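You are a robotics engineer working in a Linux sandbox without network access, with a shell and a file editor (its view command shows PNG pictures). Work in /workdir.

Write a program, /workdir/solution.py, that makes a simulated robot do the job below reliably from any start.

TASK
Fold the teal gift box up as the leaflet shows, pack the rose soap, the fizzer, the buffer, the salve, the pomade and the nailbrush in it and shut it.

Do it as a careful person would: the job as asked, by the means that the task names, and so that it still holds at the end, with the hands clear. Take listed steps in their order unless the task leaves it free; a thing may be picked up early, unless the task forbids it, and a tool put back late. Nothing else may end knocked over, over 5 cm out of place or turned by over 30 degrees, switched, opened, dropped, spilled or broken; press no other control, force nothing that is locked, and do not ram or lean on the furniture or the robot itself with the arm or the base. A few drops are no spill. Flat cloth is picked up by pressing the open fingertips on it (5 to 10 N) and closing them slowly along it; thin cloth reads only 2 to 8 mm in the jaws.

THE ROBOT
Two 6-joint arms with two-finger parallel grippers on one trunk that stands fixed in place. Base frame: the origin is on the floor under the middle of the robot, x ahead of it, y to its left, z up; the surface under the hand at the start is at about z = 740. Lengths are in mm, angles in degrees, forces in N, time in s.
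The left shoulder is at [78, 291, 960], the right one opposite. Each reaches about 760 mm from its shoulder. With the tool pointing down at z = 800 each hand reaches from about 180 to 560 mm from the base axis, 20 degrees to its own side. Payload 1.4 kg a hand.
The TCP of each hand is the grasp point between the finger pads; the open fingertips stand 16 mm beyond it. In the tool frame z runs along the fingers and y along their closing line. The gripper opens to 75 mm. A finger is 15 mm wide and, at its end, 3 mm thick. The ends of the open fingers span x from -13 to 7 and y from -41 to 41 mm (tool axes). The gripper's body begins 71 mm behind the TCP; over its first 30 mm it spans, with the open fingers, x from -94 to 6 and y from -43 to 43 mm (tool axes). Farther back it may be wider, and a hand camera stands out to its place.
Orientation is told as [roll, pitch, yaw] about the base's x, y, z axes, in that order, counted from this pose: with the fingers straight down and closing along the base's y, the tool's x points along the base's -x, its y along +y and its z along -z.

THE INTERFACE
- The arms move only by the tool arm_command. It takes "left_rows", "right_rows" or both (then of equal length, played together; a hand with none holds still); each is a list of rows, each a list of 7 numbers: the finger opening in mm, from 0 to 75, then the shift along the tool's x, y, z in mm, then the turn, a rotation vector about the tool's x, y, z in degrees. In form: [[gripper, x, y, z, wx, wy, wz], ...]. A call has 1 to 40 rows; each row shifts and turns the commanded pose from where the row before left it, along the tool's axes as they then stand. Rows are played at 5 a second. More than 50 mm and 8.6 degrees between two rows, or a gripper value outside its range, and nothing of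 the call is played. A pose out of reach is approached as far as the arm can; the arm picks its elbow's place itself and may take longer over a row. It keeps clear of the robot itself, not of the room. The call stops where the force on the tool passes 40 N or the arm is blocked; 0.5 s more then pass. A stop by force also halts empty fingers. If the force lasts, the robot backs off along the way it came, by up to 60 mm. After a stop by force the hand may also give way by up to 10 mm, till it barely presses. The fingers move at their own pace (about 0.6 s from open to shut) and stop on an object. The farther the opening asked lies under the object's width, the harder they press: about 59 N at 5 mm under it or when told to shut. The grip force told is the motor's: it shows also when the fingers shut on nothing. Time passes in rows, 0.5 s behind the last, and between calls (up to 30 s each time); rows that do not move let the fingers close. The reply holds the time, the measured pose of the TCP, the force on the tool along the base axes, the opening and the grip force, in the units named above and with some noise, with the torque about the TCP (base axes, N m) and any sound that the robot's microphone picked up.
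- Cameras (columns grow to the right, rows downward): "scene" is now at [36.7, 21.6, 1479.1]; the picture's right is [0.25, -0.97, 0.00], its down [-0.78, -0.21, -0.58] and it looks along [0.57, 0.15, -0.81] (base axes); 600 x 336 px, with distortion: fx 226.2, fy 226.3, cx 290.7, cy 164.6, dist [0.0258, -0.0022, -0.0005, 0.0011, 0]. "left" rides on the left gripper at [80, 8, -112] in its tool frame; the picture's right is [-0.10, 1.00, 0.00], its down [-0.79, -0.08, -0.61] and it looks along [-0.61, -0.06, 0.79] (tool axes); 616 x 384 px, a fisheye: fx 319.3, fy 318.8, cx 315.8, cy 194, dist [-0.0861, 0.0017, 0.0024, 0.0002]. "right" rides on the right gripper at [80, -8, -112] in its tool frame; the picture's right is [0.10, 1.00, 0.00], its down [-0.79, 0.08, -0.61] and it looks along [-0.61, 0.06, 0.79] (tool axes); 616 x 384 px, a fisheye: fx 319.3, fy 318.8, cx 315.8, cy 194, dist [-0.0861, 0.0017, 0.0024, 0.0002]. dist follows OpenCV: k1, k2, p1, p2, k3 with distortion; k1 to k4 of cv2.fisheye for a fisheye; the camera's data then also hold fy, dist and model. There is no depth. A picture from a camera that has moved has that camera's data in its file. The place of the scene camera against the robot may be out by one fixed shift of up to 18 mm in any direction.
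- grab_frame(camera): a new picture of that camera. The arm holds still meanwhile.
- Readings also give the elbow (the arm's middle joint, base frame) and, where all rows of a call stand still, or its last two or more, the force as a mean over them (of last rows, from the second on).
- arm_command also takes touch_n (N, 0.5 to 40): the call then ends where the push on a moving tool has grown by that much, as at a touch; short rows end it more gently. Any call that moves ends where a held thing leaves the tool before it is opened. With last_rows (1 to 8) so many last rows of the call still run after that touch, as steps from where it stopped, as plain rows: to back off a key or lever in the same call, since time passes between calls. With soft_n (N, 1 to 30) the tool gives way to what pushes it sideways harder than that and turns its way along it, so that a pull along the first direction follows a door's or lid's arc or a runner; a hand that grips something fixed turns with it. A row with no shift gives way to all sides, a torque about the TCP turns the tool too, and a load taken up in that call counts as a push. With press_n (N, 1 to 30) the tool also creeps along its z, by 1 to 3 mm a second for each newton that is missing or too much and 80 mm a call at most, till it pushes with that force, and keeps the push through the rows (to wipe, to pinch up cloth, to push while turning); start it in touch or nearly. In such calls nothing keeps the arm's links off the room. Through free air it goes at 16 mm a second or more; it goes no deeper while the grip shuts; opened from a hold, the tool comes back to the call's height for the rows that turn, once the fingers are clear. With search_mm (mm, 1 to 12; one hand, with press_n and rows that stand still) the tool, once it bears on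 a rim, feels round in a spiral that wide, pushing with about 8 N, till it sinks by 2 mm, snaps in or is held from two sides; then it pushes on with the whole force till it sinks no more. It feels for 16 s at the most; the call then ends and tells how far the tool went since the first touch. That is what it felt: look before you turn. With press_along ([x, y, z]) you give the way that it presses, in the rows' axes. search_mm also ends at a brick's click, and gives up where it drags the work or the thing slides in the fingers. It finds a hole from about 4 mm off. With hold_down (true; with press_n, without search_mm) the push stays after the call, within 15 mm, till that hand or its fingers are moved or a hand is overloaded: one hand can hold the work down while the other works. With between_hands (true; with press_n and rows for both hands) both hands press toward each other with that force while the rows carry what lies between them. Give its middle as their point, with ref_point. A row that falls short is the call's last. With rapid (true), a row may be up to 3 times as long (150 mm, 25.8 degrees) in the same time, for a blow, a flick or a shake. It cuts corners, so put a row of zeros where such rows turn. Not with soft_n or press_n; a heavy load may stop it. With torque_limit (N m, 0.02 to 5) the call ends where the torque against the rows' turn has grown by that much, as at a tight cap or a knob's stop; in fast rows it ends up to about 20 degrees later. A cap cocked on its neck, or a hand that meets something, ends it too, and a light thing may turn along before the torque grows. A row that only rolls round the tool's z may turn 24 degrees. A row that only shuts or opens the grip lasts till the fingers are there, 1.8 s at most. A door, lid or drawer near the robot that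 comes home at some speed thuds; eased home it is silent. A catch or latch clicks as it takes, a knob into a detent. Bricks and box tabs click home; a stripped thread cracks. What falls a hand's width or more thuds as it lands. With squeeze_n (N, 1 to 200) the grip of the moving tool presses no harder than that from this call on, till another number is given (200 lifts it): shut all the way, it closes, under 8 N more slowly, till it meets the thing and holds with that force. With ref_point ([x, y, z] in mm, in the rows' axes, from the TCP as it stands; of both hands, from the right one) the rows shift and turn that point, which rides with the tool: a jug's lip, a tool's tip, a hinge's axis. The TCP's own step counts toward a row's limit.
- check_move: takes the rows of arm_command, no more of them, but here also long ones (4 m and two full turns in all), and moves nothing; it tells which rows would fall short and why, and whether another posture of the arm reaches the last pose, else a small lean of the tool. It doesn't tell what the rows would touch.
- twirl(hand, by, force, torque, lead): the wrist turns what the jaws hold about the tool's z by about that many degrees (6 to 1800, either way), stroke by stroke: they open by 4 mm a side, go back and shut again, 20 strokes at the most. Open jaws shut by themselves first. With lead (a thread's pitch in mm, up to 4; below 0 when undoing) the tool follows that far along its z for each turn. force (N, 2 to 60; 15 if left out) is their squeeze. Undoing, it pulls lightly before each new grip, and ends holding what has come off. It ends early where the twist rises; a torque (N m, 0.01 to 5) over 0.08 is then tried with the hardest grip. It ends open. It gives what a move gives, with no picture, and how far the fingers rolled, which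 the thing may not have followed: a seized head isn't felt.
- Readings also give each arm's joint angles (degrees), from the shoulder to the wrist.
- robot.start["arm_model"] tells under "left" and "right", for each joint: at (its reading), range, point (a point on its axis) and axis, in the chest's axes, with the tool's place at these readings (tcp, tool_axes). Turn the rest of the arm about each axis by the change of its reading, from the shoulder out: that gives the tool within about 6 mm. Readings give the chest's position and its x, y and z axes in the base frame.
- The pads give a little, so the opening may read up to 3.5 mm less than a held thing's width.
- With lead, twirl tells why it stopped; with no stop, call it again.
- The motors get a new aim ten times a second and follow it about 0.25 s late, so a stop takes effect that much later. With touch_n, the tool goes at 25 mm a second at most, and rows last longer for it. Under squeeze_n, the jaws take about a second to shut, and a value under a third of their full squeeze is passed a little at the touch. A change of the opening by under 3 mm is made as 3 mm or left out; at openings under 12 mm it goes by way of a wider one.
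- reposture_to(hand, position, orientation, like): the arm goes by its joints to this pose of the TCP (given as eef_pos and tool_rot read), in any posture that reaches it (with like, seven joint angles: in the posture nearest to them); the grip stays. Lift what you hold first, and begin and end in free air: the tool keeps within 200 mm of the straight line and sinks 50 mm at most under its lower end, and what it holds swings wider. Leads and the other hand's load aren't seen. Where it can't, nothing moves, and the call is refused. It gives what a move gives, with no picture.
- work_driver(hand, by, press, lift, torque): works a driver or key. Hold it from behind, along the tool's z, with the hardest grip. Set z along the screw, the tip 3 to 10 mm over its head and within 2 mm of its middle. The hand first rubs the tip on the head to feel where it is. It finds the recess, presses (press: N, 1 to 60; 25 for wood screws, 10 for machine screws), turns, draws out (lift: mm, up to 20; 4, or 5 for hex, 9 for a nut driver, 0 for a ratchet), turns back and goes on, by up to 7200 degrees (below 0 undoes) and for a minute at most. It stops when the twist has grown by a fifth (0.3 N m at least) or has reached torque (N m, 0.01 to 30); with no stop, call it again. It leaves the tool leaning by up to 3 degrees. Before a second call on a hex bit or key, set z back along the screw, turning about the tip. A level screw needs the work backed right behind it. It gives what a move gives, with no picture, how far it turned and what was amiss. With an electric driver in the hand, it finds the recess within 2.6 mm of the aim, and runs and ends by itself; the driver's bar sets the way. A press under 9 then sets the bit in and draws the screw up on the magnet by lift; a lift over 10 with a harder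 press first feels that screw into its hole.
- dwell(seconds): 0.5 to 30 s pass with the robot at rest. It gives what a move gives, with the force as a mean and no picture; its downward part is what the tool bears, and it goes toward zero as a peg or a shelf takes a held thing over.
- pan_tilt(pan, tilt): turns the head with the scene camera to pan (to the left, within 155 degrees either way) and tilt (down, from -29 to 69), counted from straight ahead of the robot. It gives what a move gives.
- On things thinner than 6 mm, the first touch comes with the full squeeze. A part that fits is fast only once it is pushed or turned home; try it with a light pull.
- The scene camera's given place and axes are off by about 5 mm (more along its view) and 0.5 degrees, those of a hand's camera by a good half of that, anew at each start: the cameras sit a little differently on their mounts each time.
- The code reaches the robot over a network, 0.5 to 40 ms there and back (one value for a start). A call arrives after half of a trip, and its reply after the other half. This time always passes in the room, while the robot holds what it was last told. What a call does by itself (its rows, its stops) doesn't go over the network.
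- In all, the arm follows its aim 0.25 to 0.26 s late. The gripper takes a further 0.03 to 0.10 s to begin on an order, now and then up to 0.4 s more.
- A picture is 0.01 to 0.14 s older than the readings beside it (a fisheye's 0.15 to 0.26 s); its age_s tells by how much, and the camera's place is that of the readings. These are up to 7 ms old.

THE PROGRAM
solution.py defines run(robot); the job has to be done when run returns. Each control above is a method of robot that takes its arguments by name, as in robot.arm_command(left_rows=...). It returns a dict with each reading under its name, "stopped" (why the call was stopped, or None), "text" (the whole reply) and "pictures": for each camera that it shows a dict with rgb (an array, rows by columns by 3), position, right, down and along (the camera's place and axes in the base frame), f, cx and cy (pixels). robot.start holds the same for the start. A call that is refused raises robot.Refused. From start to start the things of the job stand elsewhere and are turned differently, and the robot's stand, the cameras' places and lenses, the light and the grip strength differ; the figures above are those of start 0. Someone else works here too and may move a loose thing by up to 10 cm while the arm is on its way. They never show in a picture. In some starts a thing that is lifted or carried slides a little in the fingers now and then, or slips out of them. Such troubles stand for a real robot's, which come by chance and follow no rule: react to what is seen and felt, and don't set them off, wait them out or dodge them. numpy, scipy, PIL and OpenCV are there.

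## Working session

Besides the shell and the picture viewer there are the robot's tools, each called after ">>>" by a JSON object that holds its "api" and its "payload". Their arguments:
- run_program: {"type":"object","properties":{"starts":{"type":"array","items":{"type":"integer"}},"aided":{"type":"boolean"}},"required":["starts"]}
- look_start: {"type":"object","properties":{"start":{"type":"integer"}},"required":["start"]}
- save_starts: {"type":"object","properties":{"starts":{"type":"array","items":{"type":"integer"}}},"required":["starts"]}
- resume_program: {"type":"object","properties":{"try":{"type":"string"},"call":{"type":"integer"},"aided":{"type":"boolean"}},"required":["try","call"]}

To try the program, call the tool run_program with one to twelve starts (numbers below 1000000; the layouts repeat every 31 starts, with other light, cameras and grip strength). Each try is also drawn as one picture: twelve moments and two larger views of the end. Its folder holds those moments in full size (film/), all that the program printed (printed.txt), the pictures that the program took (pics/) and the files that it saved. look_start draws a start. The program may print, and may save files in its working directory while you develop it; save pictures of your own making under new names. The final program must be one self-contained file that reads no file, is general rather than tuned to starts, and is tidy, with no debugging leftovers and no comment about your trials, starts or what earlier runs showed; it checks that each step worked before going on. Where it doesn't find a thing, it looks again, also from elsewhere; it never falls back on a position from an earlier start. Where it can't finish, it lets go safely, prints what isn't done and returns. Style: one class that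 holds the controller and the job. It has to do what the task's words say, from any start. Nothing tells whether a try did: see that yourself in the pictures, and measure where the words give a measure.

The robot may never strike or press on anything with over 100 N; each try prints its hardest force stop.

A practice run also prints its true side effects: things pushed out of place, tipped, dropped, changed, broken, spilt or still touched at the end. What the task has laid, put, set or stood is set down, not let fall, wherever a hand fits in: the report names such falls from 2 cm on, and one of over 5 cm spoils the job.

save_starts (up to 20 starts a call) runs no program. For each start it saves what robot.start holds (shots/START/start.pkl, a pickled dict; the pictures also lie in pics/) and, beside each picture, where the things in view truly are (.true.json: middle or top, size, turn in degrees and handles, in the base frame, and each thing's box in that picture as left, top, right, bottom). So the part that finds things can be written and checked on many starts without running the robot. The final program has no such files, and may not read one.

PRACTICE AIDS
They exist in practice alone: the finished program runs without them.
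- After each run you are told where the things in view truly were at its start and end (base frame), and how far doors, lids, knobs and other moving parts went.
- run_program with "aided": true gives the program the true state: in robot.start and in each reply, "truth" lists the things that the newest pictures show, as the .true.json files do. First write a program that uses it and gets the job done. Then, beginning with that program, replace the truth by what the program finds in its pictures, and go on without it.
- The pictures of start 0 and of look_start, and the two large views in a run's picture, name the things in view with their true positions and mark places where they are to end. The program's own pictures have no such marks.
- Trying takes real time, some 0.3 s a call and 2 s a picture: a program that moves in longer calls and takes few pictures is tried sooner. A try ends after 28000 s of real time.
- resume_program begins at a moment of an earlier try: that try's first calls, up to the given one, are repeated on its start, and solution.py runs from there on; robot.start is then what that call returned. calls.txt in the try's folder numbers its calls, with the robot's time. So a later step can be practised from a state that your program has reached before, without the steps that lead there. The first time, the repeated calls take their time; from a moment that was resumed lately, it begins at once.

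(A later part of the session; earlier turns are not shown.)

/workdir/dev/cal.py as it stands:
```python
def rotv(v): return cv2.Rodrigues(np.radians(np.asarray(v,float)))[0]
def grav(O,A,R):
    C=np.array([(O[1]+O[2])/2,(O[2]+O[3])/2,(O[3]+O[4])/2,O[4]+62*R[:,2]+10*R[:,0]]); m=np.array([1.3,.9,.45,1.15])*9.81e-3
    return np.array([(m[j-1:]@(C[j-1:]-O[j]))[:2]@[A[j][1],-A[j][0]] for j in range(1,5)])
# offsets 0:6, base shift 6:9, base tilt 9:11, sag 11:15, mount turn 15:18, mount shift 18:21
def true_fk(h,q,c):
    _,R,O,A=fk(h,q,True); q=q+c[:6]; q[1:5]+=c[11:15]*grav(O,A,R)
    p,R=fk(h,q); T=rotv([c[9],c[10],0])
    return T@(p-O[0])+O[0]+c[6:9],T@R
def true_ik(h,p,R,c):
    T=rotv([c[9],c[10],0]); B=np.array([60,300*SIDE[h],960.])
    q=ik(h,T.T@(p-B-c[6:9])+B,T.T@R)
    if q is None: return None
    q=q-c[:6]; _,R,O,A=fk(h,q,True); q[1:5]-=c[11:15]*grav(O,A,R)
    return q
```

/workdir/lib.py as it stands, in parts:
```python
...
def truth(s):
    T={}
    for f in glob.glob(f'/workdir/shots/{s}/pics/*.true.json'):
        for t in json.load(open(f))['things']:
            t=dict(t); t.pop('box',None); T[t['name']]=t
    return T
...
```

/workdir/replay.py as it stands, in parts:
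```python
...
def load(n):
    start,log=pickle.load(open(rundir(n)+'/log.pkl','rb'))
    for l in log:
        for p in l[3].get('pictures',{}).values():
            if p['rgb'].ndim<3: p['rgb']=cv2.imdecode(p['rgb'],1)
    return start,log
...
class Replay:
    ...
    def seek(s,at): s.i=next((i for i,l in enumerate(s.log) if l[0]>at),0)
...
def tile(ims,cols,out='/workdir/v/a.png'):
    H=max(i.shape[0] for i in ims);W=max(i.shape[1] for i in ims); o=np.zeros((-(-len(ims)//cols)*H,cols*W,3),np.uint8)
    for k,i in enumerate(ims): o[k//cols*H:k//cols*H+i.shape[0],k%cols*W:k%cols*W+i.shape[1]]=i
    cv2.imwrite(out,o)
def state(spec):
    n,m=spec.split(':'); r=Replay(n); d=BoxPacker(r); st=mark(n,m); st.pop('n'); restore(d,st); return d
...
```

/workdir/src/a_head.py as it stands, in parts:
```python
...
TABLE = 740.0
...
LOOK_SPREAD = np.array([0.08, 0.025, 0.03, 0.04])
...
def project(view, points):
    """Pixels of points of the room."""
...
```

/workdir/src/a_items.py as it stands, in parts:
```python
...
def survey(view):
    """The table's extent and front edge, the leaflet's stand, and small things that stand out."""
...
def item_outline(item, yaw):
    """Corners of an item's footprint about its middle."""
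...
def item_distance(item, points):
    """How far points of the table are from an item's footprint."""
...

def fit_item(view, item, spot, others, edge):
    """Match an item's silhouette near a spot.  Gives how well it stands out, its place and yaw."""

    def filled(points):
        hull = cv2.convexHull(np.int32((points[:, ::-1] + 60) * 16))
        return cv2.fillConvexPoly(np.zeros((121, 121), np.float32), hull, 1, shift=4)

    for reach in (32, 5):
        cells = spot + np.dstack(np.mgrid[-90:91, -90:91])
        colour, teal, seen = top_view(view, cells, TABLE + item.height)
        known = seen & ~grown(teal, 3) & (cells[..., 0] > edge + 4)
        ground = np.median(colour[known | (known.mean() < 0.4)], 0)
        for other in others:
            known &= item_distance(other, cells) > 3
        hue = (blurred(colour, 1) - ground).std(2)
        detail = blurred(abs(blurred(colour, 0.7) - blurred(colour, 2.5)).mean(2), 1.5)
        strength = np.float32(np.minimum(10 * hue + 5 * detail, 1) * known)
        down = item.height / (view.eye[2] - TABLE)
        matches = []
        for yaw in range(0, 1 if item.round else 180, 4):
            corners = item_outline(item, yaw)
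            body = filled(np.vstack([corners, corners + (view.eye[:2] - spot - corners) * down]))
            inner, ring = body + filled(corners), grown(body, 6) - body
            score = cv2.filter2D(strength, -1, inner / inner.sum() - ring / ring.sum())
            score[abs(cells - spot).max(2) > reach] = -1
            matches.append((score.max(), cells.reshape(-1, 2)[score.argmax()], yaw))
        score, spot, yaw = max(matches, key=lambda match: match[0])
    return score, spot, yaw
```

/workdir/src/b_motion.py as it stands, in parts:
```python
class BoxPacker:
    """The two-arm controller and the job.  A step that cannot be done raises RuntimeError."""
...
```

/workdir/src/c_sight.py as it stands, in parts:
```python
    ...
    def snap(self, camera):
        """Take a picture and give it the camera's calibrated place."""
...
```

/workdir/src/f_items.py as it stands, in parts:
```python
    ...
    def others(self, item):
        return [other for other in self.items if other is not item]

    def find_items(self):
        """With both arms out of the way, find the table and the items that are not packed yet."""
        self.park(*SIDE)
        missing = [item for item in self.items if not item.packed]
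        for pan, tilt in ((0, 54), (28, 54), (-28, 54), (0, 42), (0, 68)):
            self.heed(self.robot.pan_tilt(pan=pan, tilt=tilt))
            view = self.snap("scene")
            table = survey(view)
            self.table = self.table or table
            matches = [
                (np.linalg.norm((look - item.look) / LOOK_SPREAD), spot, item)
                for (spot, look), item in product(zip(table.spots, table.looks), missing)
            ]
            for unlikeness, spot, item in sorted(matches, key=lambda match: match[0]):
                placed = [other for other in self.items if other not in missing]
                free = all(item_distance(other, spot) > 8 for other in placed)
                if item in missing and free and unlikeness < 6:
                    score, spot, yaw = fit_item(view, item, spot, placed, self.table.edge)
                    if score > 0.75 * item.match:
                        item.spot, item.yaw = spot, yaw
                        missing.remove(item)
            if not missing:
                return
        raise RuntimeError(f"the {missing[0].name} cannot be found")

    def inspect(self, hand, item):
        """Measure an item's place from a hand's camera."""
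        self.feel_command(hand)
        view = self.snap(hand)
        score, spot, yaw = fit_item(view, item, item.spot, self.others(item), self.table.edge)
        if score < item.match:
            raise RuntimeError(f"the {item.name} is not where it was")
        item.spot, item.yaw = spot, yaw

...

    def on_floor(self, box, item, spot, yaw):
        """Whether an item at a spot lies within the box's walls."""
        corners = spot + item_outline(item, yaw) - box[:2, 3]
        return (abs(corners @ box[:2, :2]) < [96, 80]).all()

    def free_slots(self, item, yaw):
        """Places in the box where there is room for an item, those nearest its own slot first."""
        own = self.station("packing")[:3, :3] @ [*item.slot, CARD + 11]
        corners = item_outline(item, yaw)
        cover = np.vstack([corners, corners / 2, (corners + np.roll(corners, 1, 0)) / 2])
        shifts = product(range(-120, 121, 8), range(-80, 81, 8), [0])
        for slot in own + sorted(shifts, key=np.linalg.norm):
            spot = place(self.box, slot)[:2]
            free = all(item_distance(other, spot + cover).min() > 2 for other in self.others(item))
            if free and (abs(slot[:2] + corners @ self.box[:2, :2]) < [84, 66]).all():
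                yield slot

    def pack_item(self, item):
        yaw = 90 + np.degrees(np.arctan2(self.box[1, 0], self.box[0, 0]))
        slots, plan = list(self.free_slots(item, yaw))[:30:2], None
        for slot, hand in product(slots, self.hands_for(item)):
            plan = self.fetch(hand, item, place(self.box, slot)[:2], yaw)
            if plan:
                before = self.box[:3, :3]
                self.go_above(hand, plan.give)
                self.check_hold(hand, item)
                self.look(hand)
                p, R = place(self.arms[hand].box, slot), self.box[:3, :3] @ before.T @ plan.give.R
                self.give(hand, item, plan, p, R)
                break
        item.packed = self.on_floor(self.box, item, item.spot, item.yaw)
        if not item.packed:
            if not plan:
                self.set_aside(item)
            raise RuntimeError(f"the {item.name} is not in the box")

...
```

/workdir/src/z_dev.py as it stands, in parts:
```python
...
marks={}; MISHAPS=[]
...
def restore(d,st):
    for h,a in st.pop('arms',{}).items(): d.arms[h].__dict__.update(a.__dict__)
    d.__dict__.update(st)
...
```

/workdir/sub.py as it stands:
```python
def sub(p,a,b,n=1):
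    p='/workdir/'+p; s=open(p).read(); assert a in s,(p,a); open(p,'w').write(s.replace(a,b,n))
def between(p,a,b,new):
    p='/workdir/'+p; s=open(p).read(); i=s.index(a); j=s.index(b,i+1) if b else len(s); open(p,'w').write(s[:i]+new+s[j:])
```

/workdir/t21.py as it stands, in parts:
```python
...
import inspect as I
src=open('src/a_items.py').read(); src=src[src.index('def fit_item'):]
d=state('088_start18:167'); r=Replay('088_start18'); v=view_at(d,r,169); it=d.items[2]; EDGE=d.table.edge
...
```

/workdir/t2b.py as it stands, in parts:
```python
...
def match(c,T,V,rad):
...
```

```bash
cd /workdir && for s in 32 34 36 37 40 45 46 50 52; do echo "--- $s"; grep -E '^mishaps|^last' runs/089_start$s/trace.txt | cut -c1-420; done; sed -n '/== front/,/== lid_edges/p' runs/089_start46/trace.txt | cut -c1-150 | sed -n '18,110p'
```

```text
--- 32
mishaps []
last {'box': array([388., -82.,   0.,   0.]), 'far wall': 89, 'far front ear': 90, 'far back ear': 90, 'near wall': 89, 'near front ear': 90, 'near back ear': 90, 'inner wall': 93, 'rim': 88, 'front wall': 90, 'near wing': 93, 'far wing': 90, 'flap': 87, 'lid': 94, 'back wall': 87}
--- 34
mishaps []
last {'box': array([390., -87.,   0.,   0.]), 'far wall': 88, 'far front ear': 90, 'far back ear': 89, 'near wall': 89, 'near front ear': 90, 'near back ear': 89, 'inner wall': 92, 'rim': 87, 'front wall': 90, 'near wing': 93, 'far wing': 92, 'flap': 86, 'lid': 94, 'back wall': 88}
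--- 36
mishaps [(108, 'check_hold: the pomade is not held'), (126, 'inspect: the pomade is not where '), (153, 'check_hold: the pomade is not held'), (171, 'inspect: the pomade is not where '), (190, 'inspect: the pomade is not where '), (209, 'inspect: the pomade is not where '), (228, 'inspect: the pomade is not where '), (257, 'check_hold: the pomade is not held')]
last {'box': array([386.,  73., 179.,   0.]), 'near wall': 89, 'near front ear': 90, 'near back ear': 89, 'far wall': 89, 'far front ear': 90, 'front wall': 90, 'far back ear': 89, 'inner wall': 91, 'rim': 89, 'far wing': 91, 'near wing': 91, 'flap': 85, 'lid': 95, 'back wall': 87}
--- 37
mishaps []
last {'box': array([395., -72.,   0.,   0.]), 'far wall': 89, 'far front ear': 91, 'far back ear': 89, 'near wall': 89, 'near front ear': 90, 'near back ear': 89, 'inner wall': 91, 'rim': 89, 'front wall': 90, 'near wing': 93, 'far wing': 95, 'flap': 86, 'lid': 95, 'back wall': 88}
--- 40
mishaps []
last {'box': array([394., -84.,   0.,   0.]), 'far wall': 88, 'far front ear': 91, 'far back ear': 89, 'near wall': 89, 'near front ear': 90, 'near back ear': 89, 'front wall': 91, 'inner wall': 91, 'rim': 89, 'near wing': 91, 'far wing': 90, 'flap': 86, 'lid': 95, 'back wall': 87}
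--- 45
mishaps [(948, 'check_hold: the nailbrush is not hel')]
last {'box': array([395., -73.,   0.,   0.]), 'far wall': 88, 'far front ear': 91, 'far back ear': 89, 'near wall': 89, 'near front ear': 90, 'near back ear': 90, 'inner wall': 90, 'rim': 90, 'front wall': 91, 'near wing': 90, 'far wing': 91, 'flap': 86, 'lid': 94, 'back wall': 88}
--- 46
mishaps [(718, 'lock_tabs: the tabs do not click ho'), (1360, 'shut: the lid does not stay sh')]
last {'box': array([387., -93.,  -1.,   0.]), 'far wall': 90, 'far front ear': 89, 'far back ear': 90, 'near wall': 90, 'near front ear': 90, 'inner wall': 93, 'front wall': 90, 'near back ear': 90, 'rim': 87, 'near wing': 91, 'far wing': 92, 'flap': 85, 'lid': 94, 'back wall': 87}
--- 50
mishaps [(954, 'check_hold: the nailbrush is not hel')]
last {'box': array([388., -85.,   0.,   0.]), 'far wall': 89, 'far front ear': 90, 'far back ear': 89, 'near wall': 89, 'near front ear': 90, 'near back ear': 89, 'inner wall': 91, 'rim': 89, 'front wall': 90, 'near wing': 90, 'far wing': 96, 'flap': 85, 'lid': 93, 'back wall': 87}
--- 52
mishaps []
last {'box': array([387., -78.,   0.,   0.]), 'far wall': 88, 'far front ear': 90, 'far back ear': 90, 'near wall': 89, 'near front ear': 90, 'near back ear': 90, 'inner wall': 92, 'rim': 89, 'front wall': 90, 'near wing': 90, 'far wing': 90, 'flap': 86, 'lid': 94, 'back wall': 88}
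 . 634 roll_in r at 38 -44 54 e -4 5 4 F -0 -1 -10 g43/42 f1 inner wall=86 far wall=79 rim=7
 . 636 roll_in r at 38 -43 52 e -4 7 4 F 0 -1 -11 g40/40 f1 inner wall=90
 . 638 roll_in r at 38 -45 49 e -4 7 1 F 0 -1 -11 g38/38 f5 inner wall=96 far wall=81
 . 640 roll_in r at 38 -50 40 e -4 4 -8 F -0 -2 -9 g37/37 f1 inner wall=108 rim=11 far front ear=90 front wall=90
L . 643 roll_in r at 38 -54 35 e -4 4 -13 F -0 -1 -8 g31/32 f3 inner wall=116 far wall=83 rim=14
 . 645 roll_in r at 39 -56 33 e -3 4 -15 F 0 -2 -9 g31/30 f0 inner wall=118 far wall=84
 . 647 roll_in r at 40 -55 29 e -2 3 16 F -0 -0 -3 g31/31 f1 inner wall=122
 . 648 roll_in r at 39 -83 29 e -3 0 16 F -1 0 -7 g22/20 f24 inner wall=127 rim=21 far wall=86
 . 649 roll_in r at 41 -85 30 e -1 -2 17 F 0 0 -5 g17/14 f25 rim=32
 . 650 roll_in r at 40 -84 29 e -2 -1 16 F 0 0 -4 g13/9 f26 rim=41 inner wall=125
 . 651 roll_in r at 40 -84 29 e -2 -1 16 F 0 0 -4 g11/5 f28 rim=48
 . 652 grip r at 40 -85 28 e -2 -2 15 F 0 1 -5 g8/0 f42 rim=55 inner wall=123 far wall=88
 . 654 lock_tabs l at 18 32 80 e -2 2 -8 F -0 2 5 g0/0 f10 rim=58 inner wall=122 near front ear=90
 . 655 lock_tabs l at -71 -64 66 e -1 1 -8 F -0 1 2 g0/0 f10 near wall=88
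 look 659 l q0.91 
 . 660 lock_tabs l at -67 -77 65 e 3 1 1 F -0 -2 -2 g0/0 f11 
 . 661 lock_tabs l at -68 -79 65 e 2 -1 1 F -0 -2 -2 g0/0 f10 
 . 662 lock_tabs l at -71 -78 64 e -1 -1 0 F -0 -2 -2 g0/0 f11 
 . 663 lock_tabs l at -71 -79 64 e -1 -1 -0 F -0 -1 -2 g0/0 f11 
 . 664 lock_tabs l at -71 -79 55 e -1 -1 3 F 0 -2 -8 g0/0 f11 
 . 665 grip r at 40 -85 28 e -2 -2 15 F 0 1 -4 g9/0 f12 inner wall=120
 . 666 lock_tabs l at -72 -79 55 e -2 -2 3 F 0 -3 -18 g0/0 f10 rim=60
 . 668 grip r at 39 -84 29 e -3 -1 16 F 1 0 -4 g13/13 f3 inner wall=109
 . 669 grip r at 39 -85 29 e -3 -2 16 F 1 1 -5 g8/0 f29 rim=64 inner wall=116
 . 670 lock_tabs l at -72 -80 54 e -2 -2 2 F 0 -3 -22 g0/0 f10 
 . 672 grip r at 39 -83 28 e -3 -0 15 F 1 0 -4 g13/13 f2 rim=71 inner wall=102
 . 673 grip r at 39 -85 27 e -3 -2 14 F 1 0 -4 g12/0 f7 
 . 674 lock_tabs l at -74 -79 52 e -3 -1 1 F 0 -3 -25 g0/0 f11 
 . 676 grip r at 38 -84 25 e -4 -1 12 F 1 0 -3 g13/13 f0 
 . 677 grip r at 38 -85 26 e -4 -2 13 F 1 0 -3 g12/0 f8 inner wall=104
 . 678 lock_tabs l at -74 -80 52 e -4 -2 -0 F 0 -3 -27 g0/0 f10 
 . 680 grip r at 39 -85 26 e -3 -2 13 F 1 0 -3 g13/13 f0 
 . 681 grip r at 38 -85 25 e -4 -2 12 F 1 0 -3 g12/0 f11 
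 . 682 lock_tabs l at -75 -79 48 e -5 -1 -3 F -0 -2 -28 g0/0 f10 
 . 684 grip r at 38 -85 25 e -4 -2 12 F 1 0 -3 g12/13 f11 
 . 685 grip r at 38 -85 25 e -4 -2 12 F 1 0 -3 g12/0 f10 
 . 686 lock_tabs l at -75 -79 48 e -5 -1 -4 F -0 -2 -29 g0/0 f10 
 . 688 grip r at 38 -85 25 e -4 -2 12 F 1 0 -3 g12/13 f10 
 . 689 grip r at 38 -85 25 e -4 -2 12 F 1 0 -3 g12/0 f10 
 . 690 lock_tabs l at -75 -79 48 e -5 -1 -4 F -0 -2 -30 g0/0 f11 
 . 692 grip r at 38 -85 25 e -4 -2 12 F 1 0 -3 g12/13 f10 
 . 693 grip r at 38 -85 25 e -4 -2 12 F 1 0 -3 g12/0 f10 
 . 694 lock_tabs l at -76 -79 48 e -5 -2 -4 F -0 -2 -31 g0/0 f11 
 . 696 grip r at 38 -85 25 e -4 -2 12 F 1 0 -3 g12/13 f9 
 . 697 grip r at 38 -85 25 e -4 -2 12 F 1 0 -3 g12/0 f10 
 . 698 lock_tabs l at -76 -79 47 e -5 -2 -4 F -0 -2 -32 g0/0 f10 
 . 700 grip r at 38 -85 25 e -4 -2 12 F 1 0 -3 g12/13 f9 
 . 701 grip r at 38 -85 25 e -4 -2 12 F 1 0 -3 g12/0 f9 
 . 702 lock_tabs l at -76 -79 47 e -5 -2 -4 F -0 -2 -33 g0/0 f10 
 . 704 grip r at 38 -85 25 e -4 -2 12 F 1 0 -3 g11/13 f9 inner wall=105
 . 705 grip r at 38 -85 25 e -4 -2 12 F 1 0 -3 g11/0 f8 
 . 706 lock_tabs l at -76 -79 48 e -5 -2 -4 F -1 -2 -34 g0/0 f11 
 . 708 grip r at 38 -85 25 e -4 -2 12 F 1 0 -3 g11/13 f8 
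 . 709 lock_tabs l at -71 -78 54 e 0 -1 3 F -0 -2 -3 g0/0 f10 box=424,-23,y-3,t0 inner wall=110 rim=62
 . 710 lock_tabs l at -69 -80 63 e 1 -2 -1 F -0 1 1 g0/0 f11 
 . 711 lock_tabs l at -69 -78 65 e 1 0 1 F -0 1 1 g0/0 f11 
 . 712 lock_tabs l at -70 -79 65 e -0 -1 1 F 0 -1 0 g0/0 f11 
 . 713 lock_tabs l at -70 -77 65 e 0 1 1 F 0 -0 1 g0/0 f11 
 . 714 lock_tabs l at -72 -76 53 e -1 2 1 F 0 -1 -7 g0/0 f10 
 . 715 grip r at 38 -86 26 e -4 -3 13 F 1 1 -3 g8/0 f29 inner wall=116
 . 716 lock_tabs l at -78 -77 46 e -8 1 -6 F -0 -1 -33 g0/0 f11 
 . 718 grip r at 40 -86 26 e -2 -3 13 F 0 1 -3 g13/13 f0 rim=70 inner wall=106
Could not front: the tabs do not click home

 MISHAP 718 the tabs do not click home [('fold_front', 1473), ('lock_tabs', 1456)]
 . 719 release l at -73 -77 53 e 5 0 8 F -0 -2 -2 g0/0 f10 rim=68
 . 720 release l at -74 -64 74 e 4 1 1 F -0 0 0 g0/0 f10 
 . 721 release r at 39 -85 25 e -1 1 -1 F 0 -0 1 g13/13 f2 rim=66
 . 722 release r at 38 -80 24 e -1 1 -1 F 0 -0 2 g70/70 f0 far front ear=82 inner wall=70 front wall=56 rim=38 near front ear=82 near wall=82 far wall
 . 723 release r at 47 -82 61 e 2 -1 -3 F -0 0 1 g70/70 f0 front wall=54
 F428,-11/-2 . 730 hold l at 22 28 80 e 2 -2 2 F 0 -1 -1 g0/0 f10 
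 look 732 l q0.90 
 . 733 hold l at 15 30 1 e -5 -0 -2 F -0 -1 -22 g0/0 f10 
 . 734 raise_front_wall r at 44 -143 83 e 2 -0 -1 F 0 1 0 g75/75 f0 
 look 736 r q0.86 front wall~61(54) 
 . 737 raise_front_wall r at 42 -151 7 e 0 0 -0 F 0 1 -3 g75/75 f0 
 . 738 raise_front_wall r at 43 -145 8 e 1 -2 -1 F 1 1 0 g75/75 f0 far front ear=81
 . 739 raise_front_wall r at 40 -83 38 e -2 0 -1 F -0 5 -0 g75/75 f2 inner wall=63 rim=32 far front ear=95 front wall=91
 . 740 roll_in r at 43 -82 41 e 1 2 0 F 0 4 -1 g49/48 f1 
 . 741 roll_in r at 43 -51 63 e 1 -5 -4 F -0 1 -2 g48/47 f0 far front ear=87 front wall=77 far wall=80
 . 743 roll_in r at 43 -48 57 e 1 -2 -0 F -0 1 -6 g46/47 f0 far front ear=89 inner wall=71 rim=30 front wall=80
 . 745 roll_in r at 43 -47 52 e 1 1 0 F -0 0 -7 g43/43 f1 far front ear=92 inner wall=75 front wall=83 far wall=82
 . 747 roll_in r at 43 -53 37 e 1 -1 -11 F -1 -0 -5 g39/39 f0 rim=41 far front ear=89 inner wall=88 front wall=85 far wall=86
 . 749 roll_in r at 42 -58 33 e 0 1 -15 F -0 -1 -4 g31/31 f1 inner wall=94 rim=44 front wall=86
 . 751 roll_in r at 43 -60 33 e 1 -0 -15 F -0 -1 -5 g31/30 f1 rim=46 inner wall=96
 . 753 roll_in r at 44 -57 18 e 2 2 5 F -0 0 -2 g31/31 f1 inner wall=99 front wall=88 rim=52
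 . 754 roll_in r at 44 -86 18 e 2 -2 5 F -1 1 -4 g20/20 f4 inner wall=109 rim=54
L . 756 roll_in r at 45 -87 17 e 3 -4 4 F -0 1 -1 g14/14 f2 inner wall=116 front wall=90 rim=56
L . 758 roll_in r at 44 -86 17 e 2 -3 4 F -0 1 -1 g9/9 f5 inner wall=119 rim=60 far wall=88
 . 759 roll_in r at 45 -85 18 e 3 -2 5 F 0 1 -2 g8/5 f33 
 . 760 grip r at 44 -84 17 e 2 -1 4 F 0 0 -1 g8/0 f40 
 . 762 lock_tabs l at 19 29 80 e -1 -1 -8 F 0 1 4 g0/0 f10 near front ear=90
 . 763 lock_tabs l at -70 -64 66 e -0 2 -8 F -0 -0 1 g0/0 f10 near wall=88
```

```bash
cd /workdir && for d in runs/08[89]*; do echo -n "$d: "; sed -n '/== front/,/== lid_edges/p' $d/trace.txt | grep -E 'grip . at .* g[0-9]+/0 f[34][0-9]' | head -2 | awk '{printf "z=%s ",$8}'; echo -n " presses: "; sed -n '/== front/,/== lid_edges/p' $d/trace.txt | grep -cE '/13 f'; done; sed -n '/== shut/,$p' runs/089_start46/trace.txt | grep -nE 'look|MISHAP|press_lid|insist' | cut -c1-170; grep -A8 '"nailbrush"' shots/0/pics/*scene.true.json | tr -d ' \n' | cut -c1-600; python3 -c "
import lib
print(lib.truth(14)['nailbrush'],lib.truth(14)['pomade'])"
```

```text
runs/088_start13: z=19 z=20  presses: 3
runs/088_start16: z=21  presses: 10
runs/088_start18: z=22  presses: 3
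runs/088_start25:  presses: 4
runs/088_start27: z=21 z=21  presses: 3
runs/088_start29: z=23  presses: 4
runs/088_start5: z=15 z=14  presses: 3
runs/088_start9:  presses: 0
runs/089_start32: z=21  presses: 3
runs/089_start34: z=23 z=20  presses: 3
runs/089_start36: z=19  presses: 3
runs/089_start37:  presses: 2
runs/089_start40: z=20 z=20  presses: 2
runs/089_start42:  presses: 0
runs/089_start45: z=22  presses: 3
runs/089_start46: z=28 z=17  presses: 15
runs/089_start50: z=22  presses: 5
runs/089_start52:  presses: 2
runs/089_start53: z=19 z=19  presses: 5
runs/089_start90:  presses: 0
2: look 1271 r q0.96 
7: look 1277 r q1.00 
12: look 1284 r q0.98 
24: look 1297 r q0.95 
39: look 1313 r q0.86 lid~64(64) flap~55(56) 
62: . 1329 press_lid l at 2 86 44 e 2 -0 2 F -0 -2 -2 g0/0 f0 box=387,-93,y-1,t0 flap=86 far back ear=90 near back ear=90
63: . 1329 press_lid r at 3 -54 51 e 3 -2 -0 F -0 1 -6 g51/50 f0 
64: . 1330 insist r at 2 -54 49 e 2 -2 -2 F -1 1 -5 g51/50 f0 
65: . 1331 insist r at 2 -53 49 e 2 -1 -2 F -1 1 -3 g51/50 f0 
66: . 1332 insist r at -5 -55 49 e -5 -3 -2 F -1 1 -3 g51/50 f0 
67: . 1333 insist r at -4 -55 49 e -4 -3 -2 F -1 1 -3 g51/50 f0 
68: . 1334 press_lid r at 2 -56 110 e 2 -4 -0 F -0 -0 1 g51/50 f0 lid=94
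71: look 1340 r q0.96 lid~88(94) 
72: . 1341 press_lid r at -0 -57 49 e -0 -5 -2 F -0 1 -5 g51/50 f0 
73: . 1342 insist r at -1 -57 49 e -1 -5 -2 F -0 2 -4 g50/50 f0 
74: . 1343 insist r at -1 -53 50 e -1 -1 -1 F -0 2 -4 g51/50 f0 
75: . 1344 press_lid r at 1 -57 111 e 2 -5 -0 F -0 -0 1 g51/50 f0 
77: look 1348 r q0.96 lid~89(94) 
78: . 1349 press_lid r at 0 -58 48 e 0 -6 -3 F -1 1 -5 g51/50 f0 flap=85
79: . 1350 insist r at -0 -56 48 e -0 -4 -3 F -1 2 -4 g51/50 f0 
80: . 1351 insist r at -1 -52 50 e -1 -0 -1 F -1 2 -4 g51/50 f0 
81: . 1352 press_lid r at 1 -56 112 e 2 -4 1 F -0 -0 0 g51/50 f0 
83: look 1356 r q0.96 lid~88(94) 
84: . 1357 press_lid r at 0 -58 48 e 0 -6 -3 F -0 1 -4 g50/50 f0 
85: . 1358 insist r at -0 -57 48 e 0 -5 -3 F -1 2 -4 g51/50 f0 
86: . 1359 insist r at -1 -53 49 e -1 -1 -2 F -1 2 -3 g51/50 f0 
87: . 1360 press_lid r at 2 -56 112 e 2 -4 0 F -0 -0 0 g51/50 f0 
90: MISHAP 1360 the lid does not stay shut [('shut', 1693)]
96: look 1372 r q0.98 lid~94(94) 
{"time_s":0.0,"things":[{"name":"tealgiftbox","centre":[359.0,27.0,741.0],"size":[193.0,163.0,3.0],"yaw":-3.0,"tilt":0,"foot_top_z":[740.0,743.0],"box":[282,184,342,250]},{"name":"rosesoap","centre":[613.0,-288.0,750.0],"size":[52.0,34.0,20.0],"yaw":-164.0,"tilt":0,"foot_top_z":[740.0,760.0],"box":[402,165,417,179]},{"name":"tealgiftboxinside","top":[359.0,28.0,743.0],"size":[166.0,126.0],"yaw":-3.0},{"name":"fizzer","centre":[375.0,-283.0,750.0],"size":[36.0,36.0,20.0],"yaw":110.0,"tilt":0,"foot_top_z":[740.0,760.0],"box":[403,225,419,238]},{"name":"buffer","centre":[538.0,491.0,750.0],"size"
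{'name': 'nailbrush', 'centre': [463.0, 329.0, 750.0], 'size': [60.0, 28.0, 20.0], 'yaw': 66.0, 'tilt': 0, 'foot_top_z': [740.0, 760.0]} {'name': 'pomade', 'centre': [696.0, 252.0, 749.0], 'size': [42.0, 42.0, 19.0], 'yaw': 81.0, 'tilt': 0, 'foot_top_z': [740.0, 759.0]}
```

```bash
cd /workdir && cat > t23.py <<'E'
from replay import *
ims=[]
for n,c in (('089_start36',123),('089_start36',98),('089_start45',938),('089_start50',941)):
    s,log=load(n); l=[l for l in log if l[0]==c][0]; im=list(l[3]['pictures'].values())[0]['rgb'][::-1,::-1,::-1]; ims.append(im.copy())
tile(ims,2)
for n,a,b in (('089_start45',938,964),('089_start50',941,971)):
    s,log=load(n)
    for l in log:
        if a<=l[0]<=b:
            t=[(t['centre'],t['yaw'],t['tilt']) for t in l[3].get('truth',[]) if t['name']=='nailbrush']
            if l[0]<a+15 or l[0]==b-1: print(l[0],l[1],l[3]['left_opening'],l[3]['left_finger_force'],t,[x[:100] for x in l[3]['text'].split('\n') if 'heard' in x or 'left the' in x])
E
python3 t23.py
```

```text
Traceback (most recent call last):
  File "/workdir/t23.py", line 11, in <module>
    if l[0]<a+15 or l[0]==b-1: print(l[0],l[1],l[3]['left_opening'],l[3]['left_finger_force'],t,[x[:100] for x in l[3]['text'].split('\n') if 'heard' in x or 'left the' in x])
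                                               ~~~~^^^^^^^^^^^^^^^^
KeyError: 'left_opening'
```

View /workdir/v/a.png

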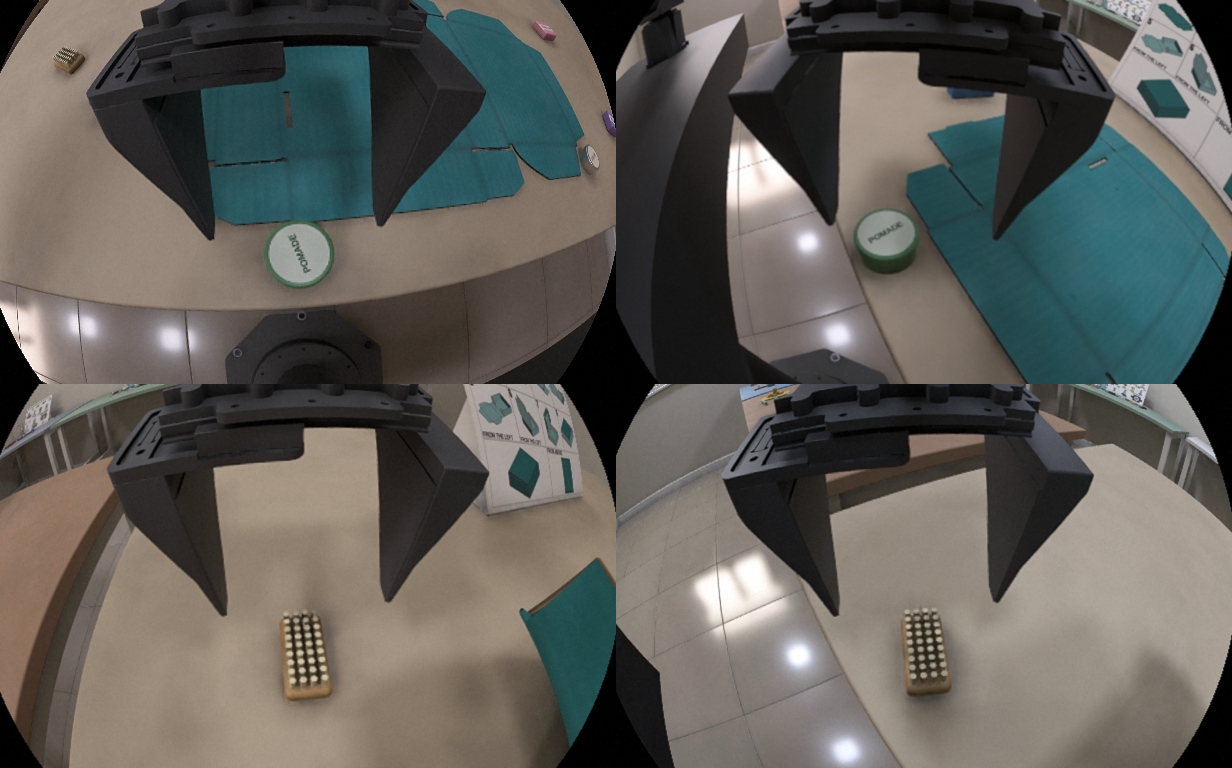

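```bash
cd /workdir && cat > t23.py <<'E'
from replay import *
for n,a,b in (('089_start45',938,964),('089_start50',941,971)):
    s,log=load(n)
    for l in log:
        if a<=l[0]<=b:
            t=[(t['centre'],t['yaw'],t['tilt']) for t in l[3].get('truth',[]) if t['name']=='nailbrush']
            if (a+5<l[0]<a+15 or l[0]==b-2) and 'left_opening' in l[3]: print(l[0],l[1][:5],l[3]['left_eef_pos'][2],l[3]['left_opening'],l[3]['left_finger_force'],t,[x[:130] for x in l[3]['text'].split('\n') if 'heard' in x or 'left the' in x])
E
python3 t23.py; cat runs/08[789]*/trace.txt | grep -oE '\[[0-9]+ [lr] [0-9.]+ [a-z]{3}[+-][0-9]+[+-][0-9]+' | python3 -c "
import sys,re,numpy as np
D={}
for l in sys.stdin:
    m=re.match(r'\[\d+ . ([\d.]+) (...)([+-]\d+)([+-]\d+)',l); D.setdefault((m[2],np.hypot(int(m[3]),int(m[4]))<14),[]).append(float(m[1]))
for k in sorted(D): print(k,len(D[k]),sorted(D[k])[:5] if k[1] else sorted(D[k])[-6:])
"; cat runs/08[789]*/trace.txt | grep -oE 'g[0-9]+/28 f[0-9]+' | sort | uniq -c | tr '\n' ' '
```

```text
944 arm_c 756.8 51.0 0.1 [([536.0, 327.0, 750.0], 0.0, 0)] []
945 arm_c 757.9 27.6 12.0 [([536.0, 329.0, 750.0], 0.0, 0)] []
946 dwell 757.9 27.6 12.4 [([536.0, 329.0, 750.0], 0.0, 0)] []
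947 arm_c 816.6 9.9 0.0 [([528.0, 364.0, 750.0], 29.0, 0)] ['stopped in row 8 (left hand): the held thing left the tool; the commanded pose is now the measured one']
948 arm_c 819.3 0.0 35.9 [([528.0, 364.0, 750.0], 29.0, 0)] []
949 arm_c 819.3 0.0 36.2 [([528.0, 364.0, 750.0], 29.0, 0)] []
950 arm_c 819.3 0.0 35.9 [([528.0, 364.0, 750.0], 29.0, 0)] []
951 arm_c 819.5 0.0 35.5 [([528.0, 364.0, 750.0], 29.0, 0)] []
952 arm_c 847.4 0.0 36.6 [([528.0, 364.0, 750.0], 29.0, 0)] []
962 dwell 1005.9 0.0 35.0 [([528.0, 364.0, 750.0], 29.0, 0)] []
947 arm_c 755.1 50.7 0.1 [([332.0, 400.0, 750.0], 63.0, 0)] []
948 arm_c 755.4 51.0 0.8 [([332.0, 400.0, 750.0], 63.0, 0)] []
949 arm_c 759.4 50.7 0.0 [([332.0, 400.0, 750.0], 63.0, 0)] []
950 arm_c 761.9 27.3 12.0 [([329.0, 401.0, 750.0], 64.0, 0)] []
951 dwell 761.9 27.3 12.0 [([329.0, 401.0, 750.0], 64.0, 0)] []
952 arm_c 822.7 27.3 11.6 [([330.0, 397.0, 811.0], 64.0, 0)] []
953 arm_c 870.6 0.0 21.9 [([351.0, 357.0, 750.0], 53.0, 0)] ['stopped in row 8 (left hand): the held thing left the tool; the commanded pose is now the measured one']
954 arm_c 823.3 0.0 22.7 [([351.0, 357.0, 750.0], 53.0, 0)] []
955 arm_c 823.3 0.0 22.8 [([351.0, 357.0, 750.0], 53.0, 0)] []
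969 dwell 1007.5 0.0 21.8 [([351.0, 357.0, 750.0], 53.0, 0)] []
('buf', np.True_) 88 [0.29, 0.5, 0.51, 0.54, 0.55]
('fiz', np.True_) 79 [0.56, 0.56, 0.59, 0.6, 0.61]
('nai', np.False_) 3 [0.03, 0.34, 0.38]
('nai', np.True_) 81 [0.42, 0.57, 0.61, 0.66, 0.66]
('pom', np.False_) 16 [0.36, 0.37, 0.37, 0.37, 0.38, 0.38]
('pom', np.True_) 99 [0.39, 0.57, 0.61, 0.67, 0.67]
('ros', np.False_) 3 [0.66, 0.7, 0.71]
('ros', np.True_) 67 [0.55, 0.58, 0.59, 0.59, 0.63]
('sal', np.True_) 72 [0.16, 0.36, 0.4, 0.42, 0.43]
      1 g0/28 f36       1 g27/28 f10       1 g27/28 f11       2 g27/28 f12       2 g27/28 f13       4 g27/28 f14       2 g27/28 f8       2 g27/28 f9       1 g28/28 f0       2 g28/28 f10       5 g28/28 f11       6 g28/28 f12       1 g28/28 f14       1 g28/28 f7       2 g28/28 f8       2 g28/28 f9 
```

```bash
cd /workdir && grep -oE '\[[0-9]+ [lr] ([0-9.]+ ros[+-]([0-9]{2}[+-][0-9]+|[0-9]+[+-][0-9]{2})|0\.[0-4][0-9] (buf|sal|nai))[^]]*' runs/08[789]*/trace.txt | cut -c6-; cat af.py
```

```text
087_start21/trace.txt:[1056 r 0.66 ros-1+14/6
087_start33/trace.txt:[185 r 0.44 sal+0+3
087_start33/trace.txt:[204 r 0.47 sal-0+2
088_start18/trace.txt:[169 r 0.16 sal+4-3
088_start25/trace.txt:[1006 r 0.77 ros-2+10/6
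088_start29/trace.txt:[179 l 0.29 buf+3+2/-2
088_start29/trace.txt:[237 r 0.48 sal-2+3
088_start29/trace.txt:[258 r 0.48 sal+1+3
088_start29/trace.txt:[1268 r 0.76 ros+1+11/7
089_start32/trace.txt:[937 r 0.70 ros+0+14/11
089_start34/trace.txt:[173 l 0.36 sal-3+0
089_start34/trace.txt:[193 l 0.42 sal-1-2
089_start34/trace.txt:[1027 r 0.71 ros+1+15/2
089_start37/trace.txt:[1190 r 0.46 sal-2+1
089_start40/trace.txt:[1089 r 0.43 sal+1-0
089_start46/trace.txt:[1180 l 0.42 nai+4-0/-14
089_start46/trace.txt:[1266 r 0.40 sal-0-2
089_start50/trace.txt:[1058 r 0.75 ros-1+10/6
089_start53/trace.txt:[172 r 0.46 sal-2+5
089_start53/trace.txt:[1002 l 0.03 nai-26+72/4
089_start53/trace.txt:[1076 r 0.75 ros+1+10/3
089_start53/trace.txt:[1108 r 0.38 nai-150-416/4
089_start53/trace.txt:[1111 r 0.34 nai-150-414/4
"""af.py run from to [crease,..]: redo the find_box calls of a run offline"""
from replay import *
run_=sys.argv[1]; lo,hi=map(int,sys.argv[2:4]); ch=[x.replace('_',' ') for x in sys.argv[4].split(',')] if len(sys.argv)>4 else []
M=pickle.load(open(rundir(run_)+'/marks.pkl','rb')); r=Replay(run_); K=sorted(int(k) for k in M if k.isdigit())
for n,k,a,o in r.log:
    if k=='pan_tilt' and a=={'pan':0,'tilt':62} and lo<=n<=hi:
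        d=BoxPacker(r); st=pickle.loads(M[str(max(c for c in K if c<n))]); st.pop('n'); restore(d,st); d.park=lambda *h:0; r.seek(n); snap=d.snap; V=[]
        def sn(cam):
            if V: raise RuntimeError
            V.append(1); return snap(cam)
        d.snap=sn; t=time.time()
        with suppress(RuntimeError): d.find_box(changed=ch)
        T={TRUE.get(x['name'][14:],x['name'][14:]):x.get('now') for x in r.log[r.i-1][3].get('truth',[])}
        print(n,'q%.2f'%d.fit.quality,d.fit.box[:2,3].round(),*['%s %.0f(%s)'%(c,d.fit.angles[c],T.get(c)) for c in ch],'%.0fs'%(time.time()-t))
```

```bash
cd /workdir && cat > ed.py <<'E'
from sub import *
p='src/a_items.py'
sub(p,'def fit_item(view, item, spot, others, edge):','def fit_item(view, item, spot, others, edge, boxed):')
sub(p,'colour[known | (known.mean() < 0.4)]','colour[known | (known.mean() < (0.4 if boxed else 0.1))]')
p='src/f_items.py'
sub(p,'''                    score, spot, yaw = fit_item(view, item, spot, placed, self.table.edge)
''','''                    score, spot, yaw = self.match(view, item, spot, placed)
''')
sub(p,'''fit_item(view, item, item.spot, self.others(item), self.table.edge)''','''self.match(view, item, item.spot, self.others(item))''')
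sub(p,'''    def find_items(self):''','''    def match(self, view, item, spot, others):
        boxed = bool(self.locked) and self.within_walls(spot)
        return fit_item(view, item, spot, others, self.table.edge, boxed)

    def within_walls(self, points):
        return (abs((points - self.box[:2, 3]) @ self.box[:2, :2]) < [96, 80]).all()

    def find_items(self):''')
between(p,'    def on_floor(','    def free_slots','')
sub(p,'self.on_floor(self.box, item, item.spot, item.yaw)','self.within_walls(item.spot + item_outline(item, item.yaw))')
E
PYTHONPATH=. python3 ed.py; cat > ai.py <<'E'
"""ai.py glob: score true and false item candidates in the scene pictures of runs"""
from replay import *
out=[]
for dn in sorted(glob.glob('runs/'+sys.argv[1]))[int(sys.argv[2])::2]:
    run_=dn[5:]
    M=pickle.load(open(dn+'/marks.pkl','rb')); r=Replay(run_); K=sorted(int(k) for k in M if k.isdigit())
    calls=[n for n,k,a,o in r.log if k=='pan_tilt' and a=={'pan':0,'tilt':54}]
    calls=calls[:1]+[c for c in calls if c<600][-1:]+[c for c in calls if c>600][:3]
    for n in calls:
        d=BoxPacker(r); st=pickle.loads(M[str(min([c for c in K if c>n] or [K[-1]]))]); st.pop('n'); restore(d,st); r.seek(n)
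        view=d.snap('scene'); T={t['name']:t for t in r.log[r.i-1][3]['truth']}; tb=survey(view); d.table=d.table or tb
        off=d.box[:2,3]-T['teal gift box']['centre'][:2]
        for i in d.items:
            if i.name in T: i.spot=T[i.name]['centre'][:2]+off; i.yaw=T[i.name]['yaw']
        for i in d.items:
            if i.packed: continue
            best=None
            for spot,look in zip(tb.spots,tb.looks):
                u=np.linalg.norm((look-i.look)/LOOK_SPREAD)
                true=i.name in T and np.linalg.norm(spot-i.spot)<35
                if (true or u<6) and all(item_distance(o,spot)>8 for o in d.others(i) if o.name in T):
                    sc,sp,yaw=d.match(view,i,spot,[o for o in d.others(i) if o.name in T])
                    row=(i.name,true,run_,n,round(u,1),round(float(sc),2),round(np.linalg.norm(sp-i.spot)),look.round(2))
                    if not true: out.append(row)
                    elif best is None or u<best[4]: best=row
            out.append(best or (i.name,True,run_,n,99,0,99,0))
pickle.dump(out,open('/tmp/ai%s.pkl'%sys.argv[2],'wb'))
E
(python3 ai.py '08[789]*' 0 & python3 ai.py '08[789]*' 1; wait); cat > ai2.py <<'E'
import pickle,numpy as np
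o=sum((pickle.load(open('/tmp/ai%d.pkl'%k,'rb')) for k in (0,1)),[])
for n in sorted({r[0] for r in o}):
    t=[r for r in o if r[0]==n and r[1]]; f=[r for r in o if r[0]==n and not r[1]]
    print(n,len(t),'u',np.percentile([r[4] for r in t],[50,90,98]).round(1),'score',np.percentile([r[5] for r in t],[3,10,50]).round(2))
    for r in t:
        if r[4]>4.5 or r[6]>10 or r[5]<.3*(n!='salve')+.15*(n=='salve'): print('    T',*r[2:])
    for r in sorted(f,key=lambda r:-r[5])[:4]: print('    F',*r[2:])
E
python3 ai2.py
```

```text
buffer 68 u [0.8 1.4 2.3] score [0.47 0.54 0.59]
    T 088_start13 91 2.6 0.52 18 [ 0.02 -0.16  0.24  0.24]
    T 088_start13 1013 1.0 0.54 13 [-0.01 -0.18  0.26  0.28]
    T 089_start42 90 1.5 0.47 11 [-0.1  -0.19  0.28  0.32]
fizzer 71 u [0.7 1.3 1.6] score [0.55 0.58 0.62]
nailbrush 72 u [ 0.6  1.  58.6] score [0.34 0.44 0.53]
    T 089_start53 1012 99 0 99 0
    T 089_start53 1130 99 0 99 0
    F 089_start45 961 4.8 0.28 23 [-0.1  -0.02  0.01  0.08]
    F 087_start21 910 5.3 0.27 309 [-0.06 -0.02  0.02  0.07]
    F 087_start33 906 5.4 0.26 301 [-0.03 -0.01  0.01  0.08]
    F 088_start29 1138 5.4 0.26 228 [-0.03 -0.01  0.01  0.07]
pomade 68 u [0.7 1.4 2.5] score [0.56 0.58 0.63]
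    T 088_start16 90 5.3 0.65 2 [ 0.48 -0.18  0.17  0.31]
    F 089_start42 90 5.9 0.26 405 [ 0.03 -0.05  0.08  0.14]
    F 087_start59 90 4.0 0.24 439 [ 0.19 -0.07  0.12  0.21]
    F 089_start90 90 4.2 0.22 454 [ 0.23 -0.07  0.12  0.22]
    F 089_start90 206 4.1 0.21 470 [ 0.23 -0.07  0.12  0.22]
rose soap 72 u [0.8 1.2 1.4] score [0.51 0.54 0.61]
salve 72 u [0.6 0.9 1.9] score [0.37 0.4  0.47]
    F 089_start42 90 3.7 0.25 494 [ 0.03 -0.05  0.08  0.14]
    F 089_start42 191 4.1 0.25 404 [ 0.   -0.04  0.08  0.14]
    F 087_start59 90 1.3 0.24 313 [ 0.19 -0.07  0.12  0.21]
    F 089_start90 90 1.0 0.24 306 [ 0.23 -0.07  0.12  0.22]
```

```bash
cd /workdir && cat > t23.py <<'E'
from replay import *
ims=[]
for run_,n in (('089_start90',90),('089_start42',90)):
    r=Replay(run_); d=state(run_+':clear_table'); d.robot=r; r.seek(n); v=d.snap('scene'); tb=survey(v)
    im=cv2.resize(np.uint8(v.rgb[...,::-1]),None,fx=2,fy=2,interpolation=cv2.INTER_CUBIC)
    for s in tb.stand: cv2.circle(im,tuple(np.int32(project(v,np.array([[*s,TABLE]]))[0]*2)),1,(255,0,0),-1)
    for s,l in zip(tb.spots,tb.looks):
        u=[np.linalg.norm((l-i.look)/LOOK_SPREAD) for i in d.items]; p=tuple(np.int32(project(v,np.array([[*s,TABLE+11]]))[0]*2))
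        cv2.circle(im,p,14,(0,0,255),1); cv2.putText(im,'%s%.1f'%(d.items[np.argmin(u)].name[:3],min(u)),(p[0]+14,p[1]),0,.45,(0,255,255))
    ims.append(im[100:520,150:1050])
tile(ims,1)
E
python3 t23.py
```

```text
(no output)
```

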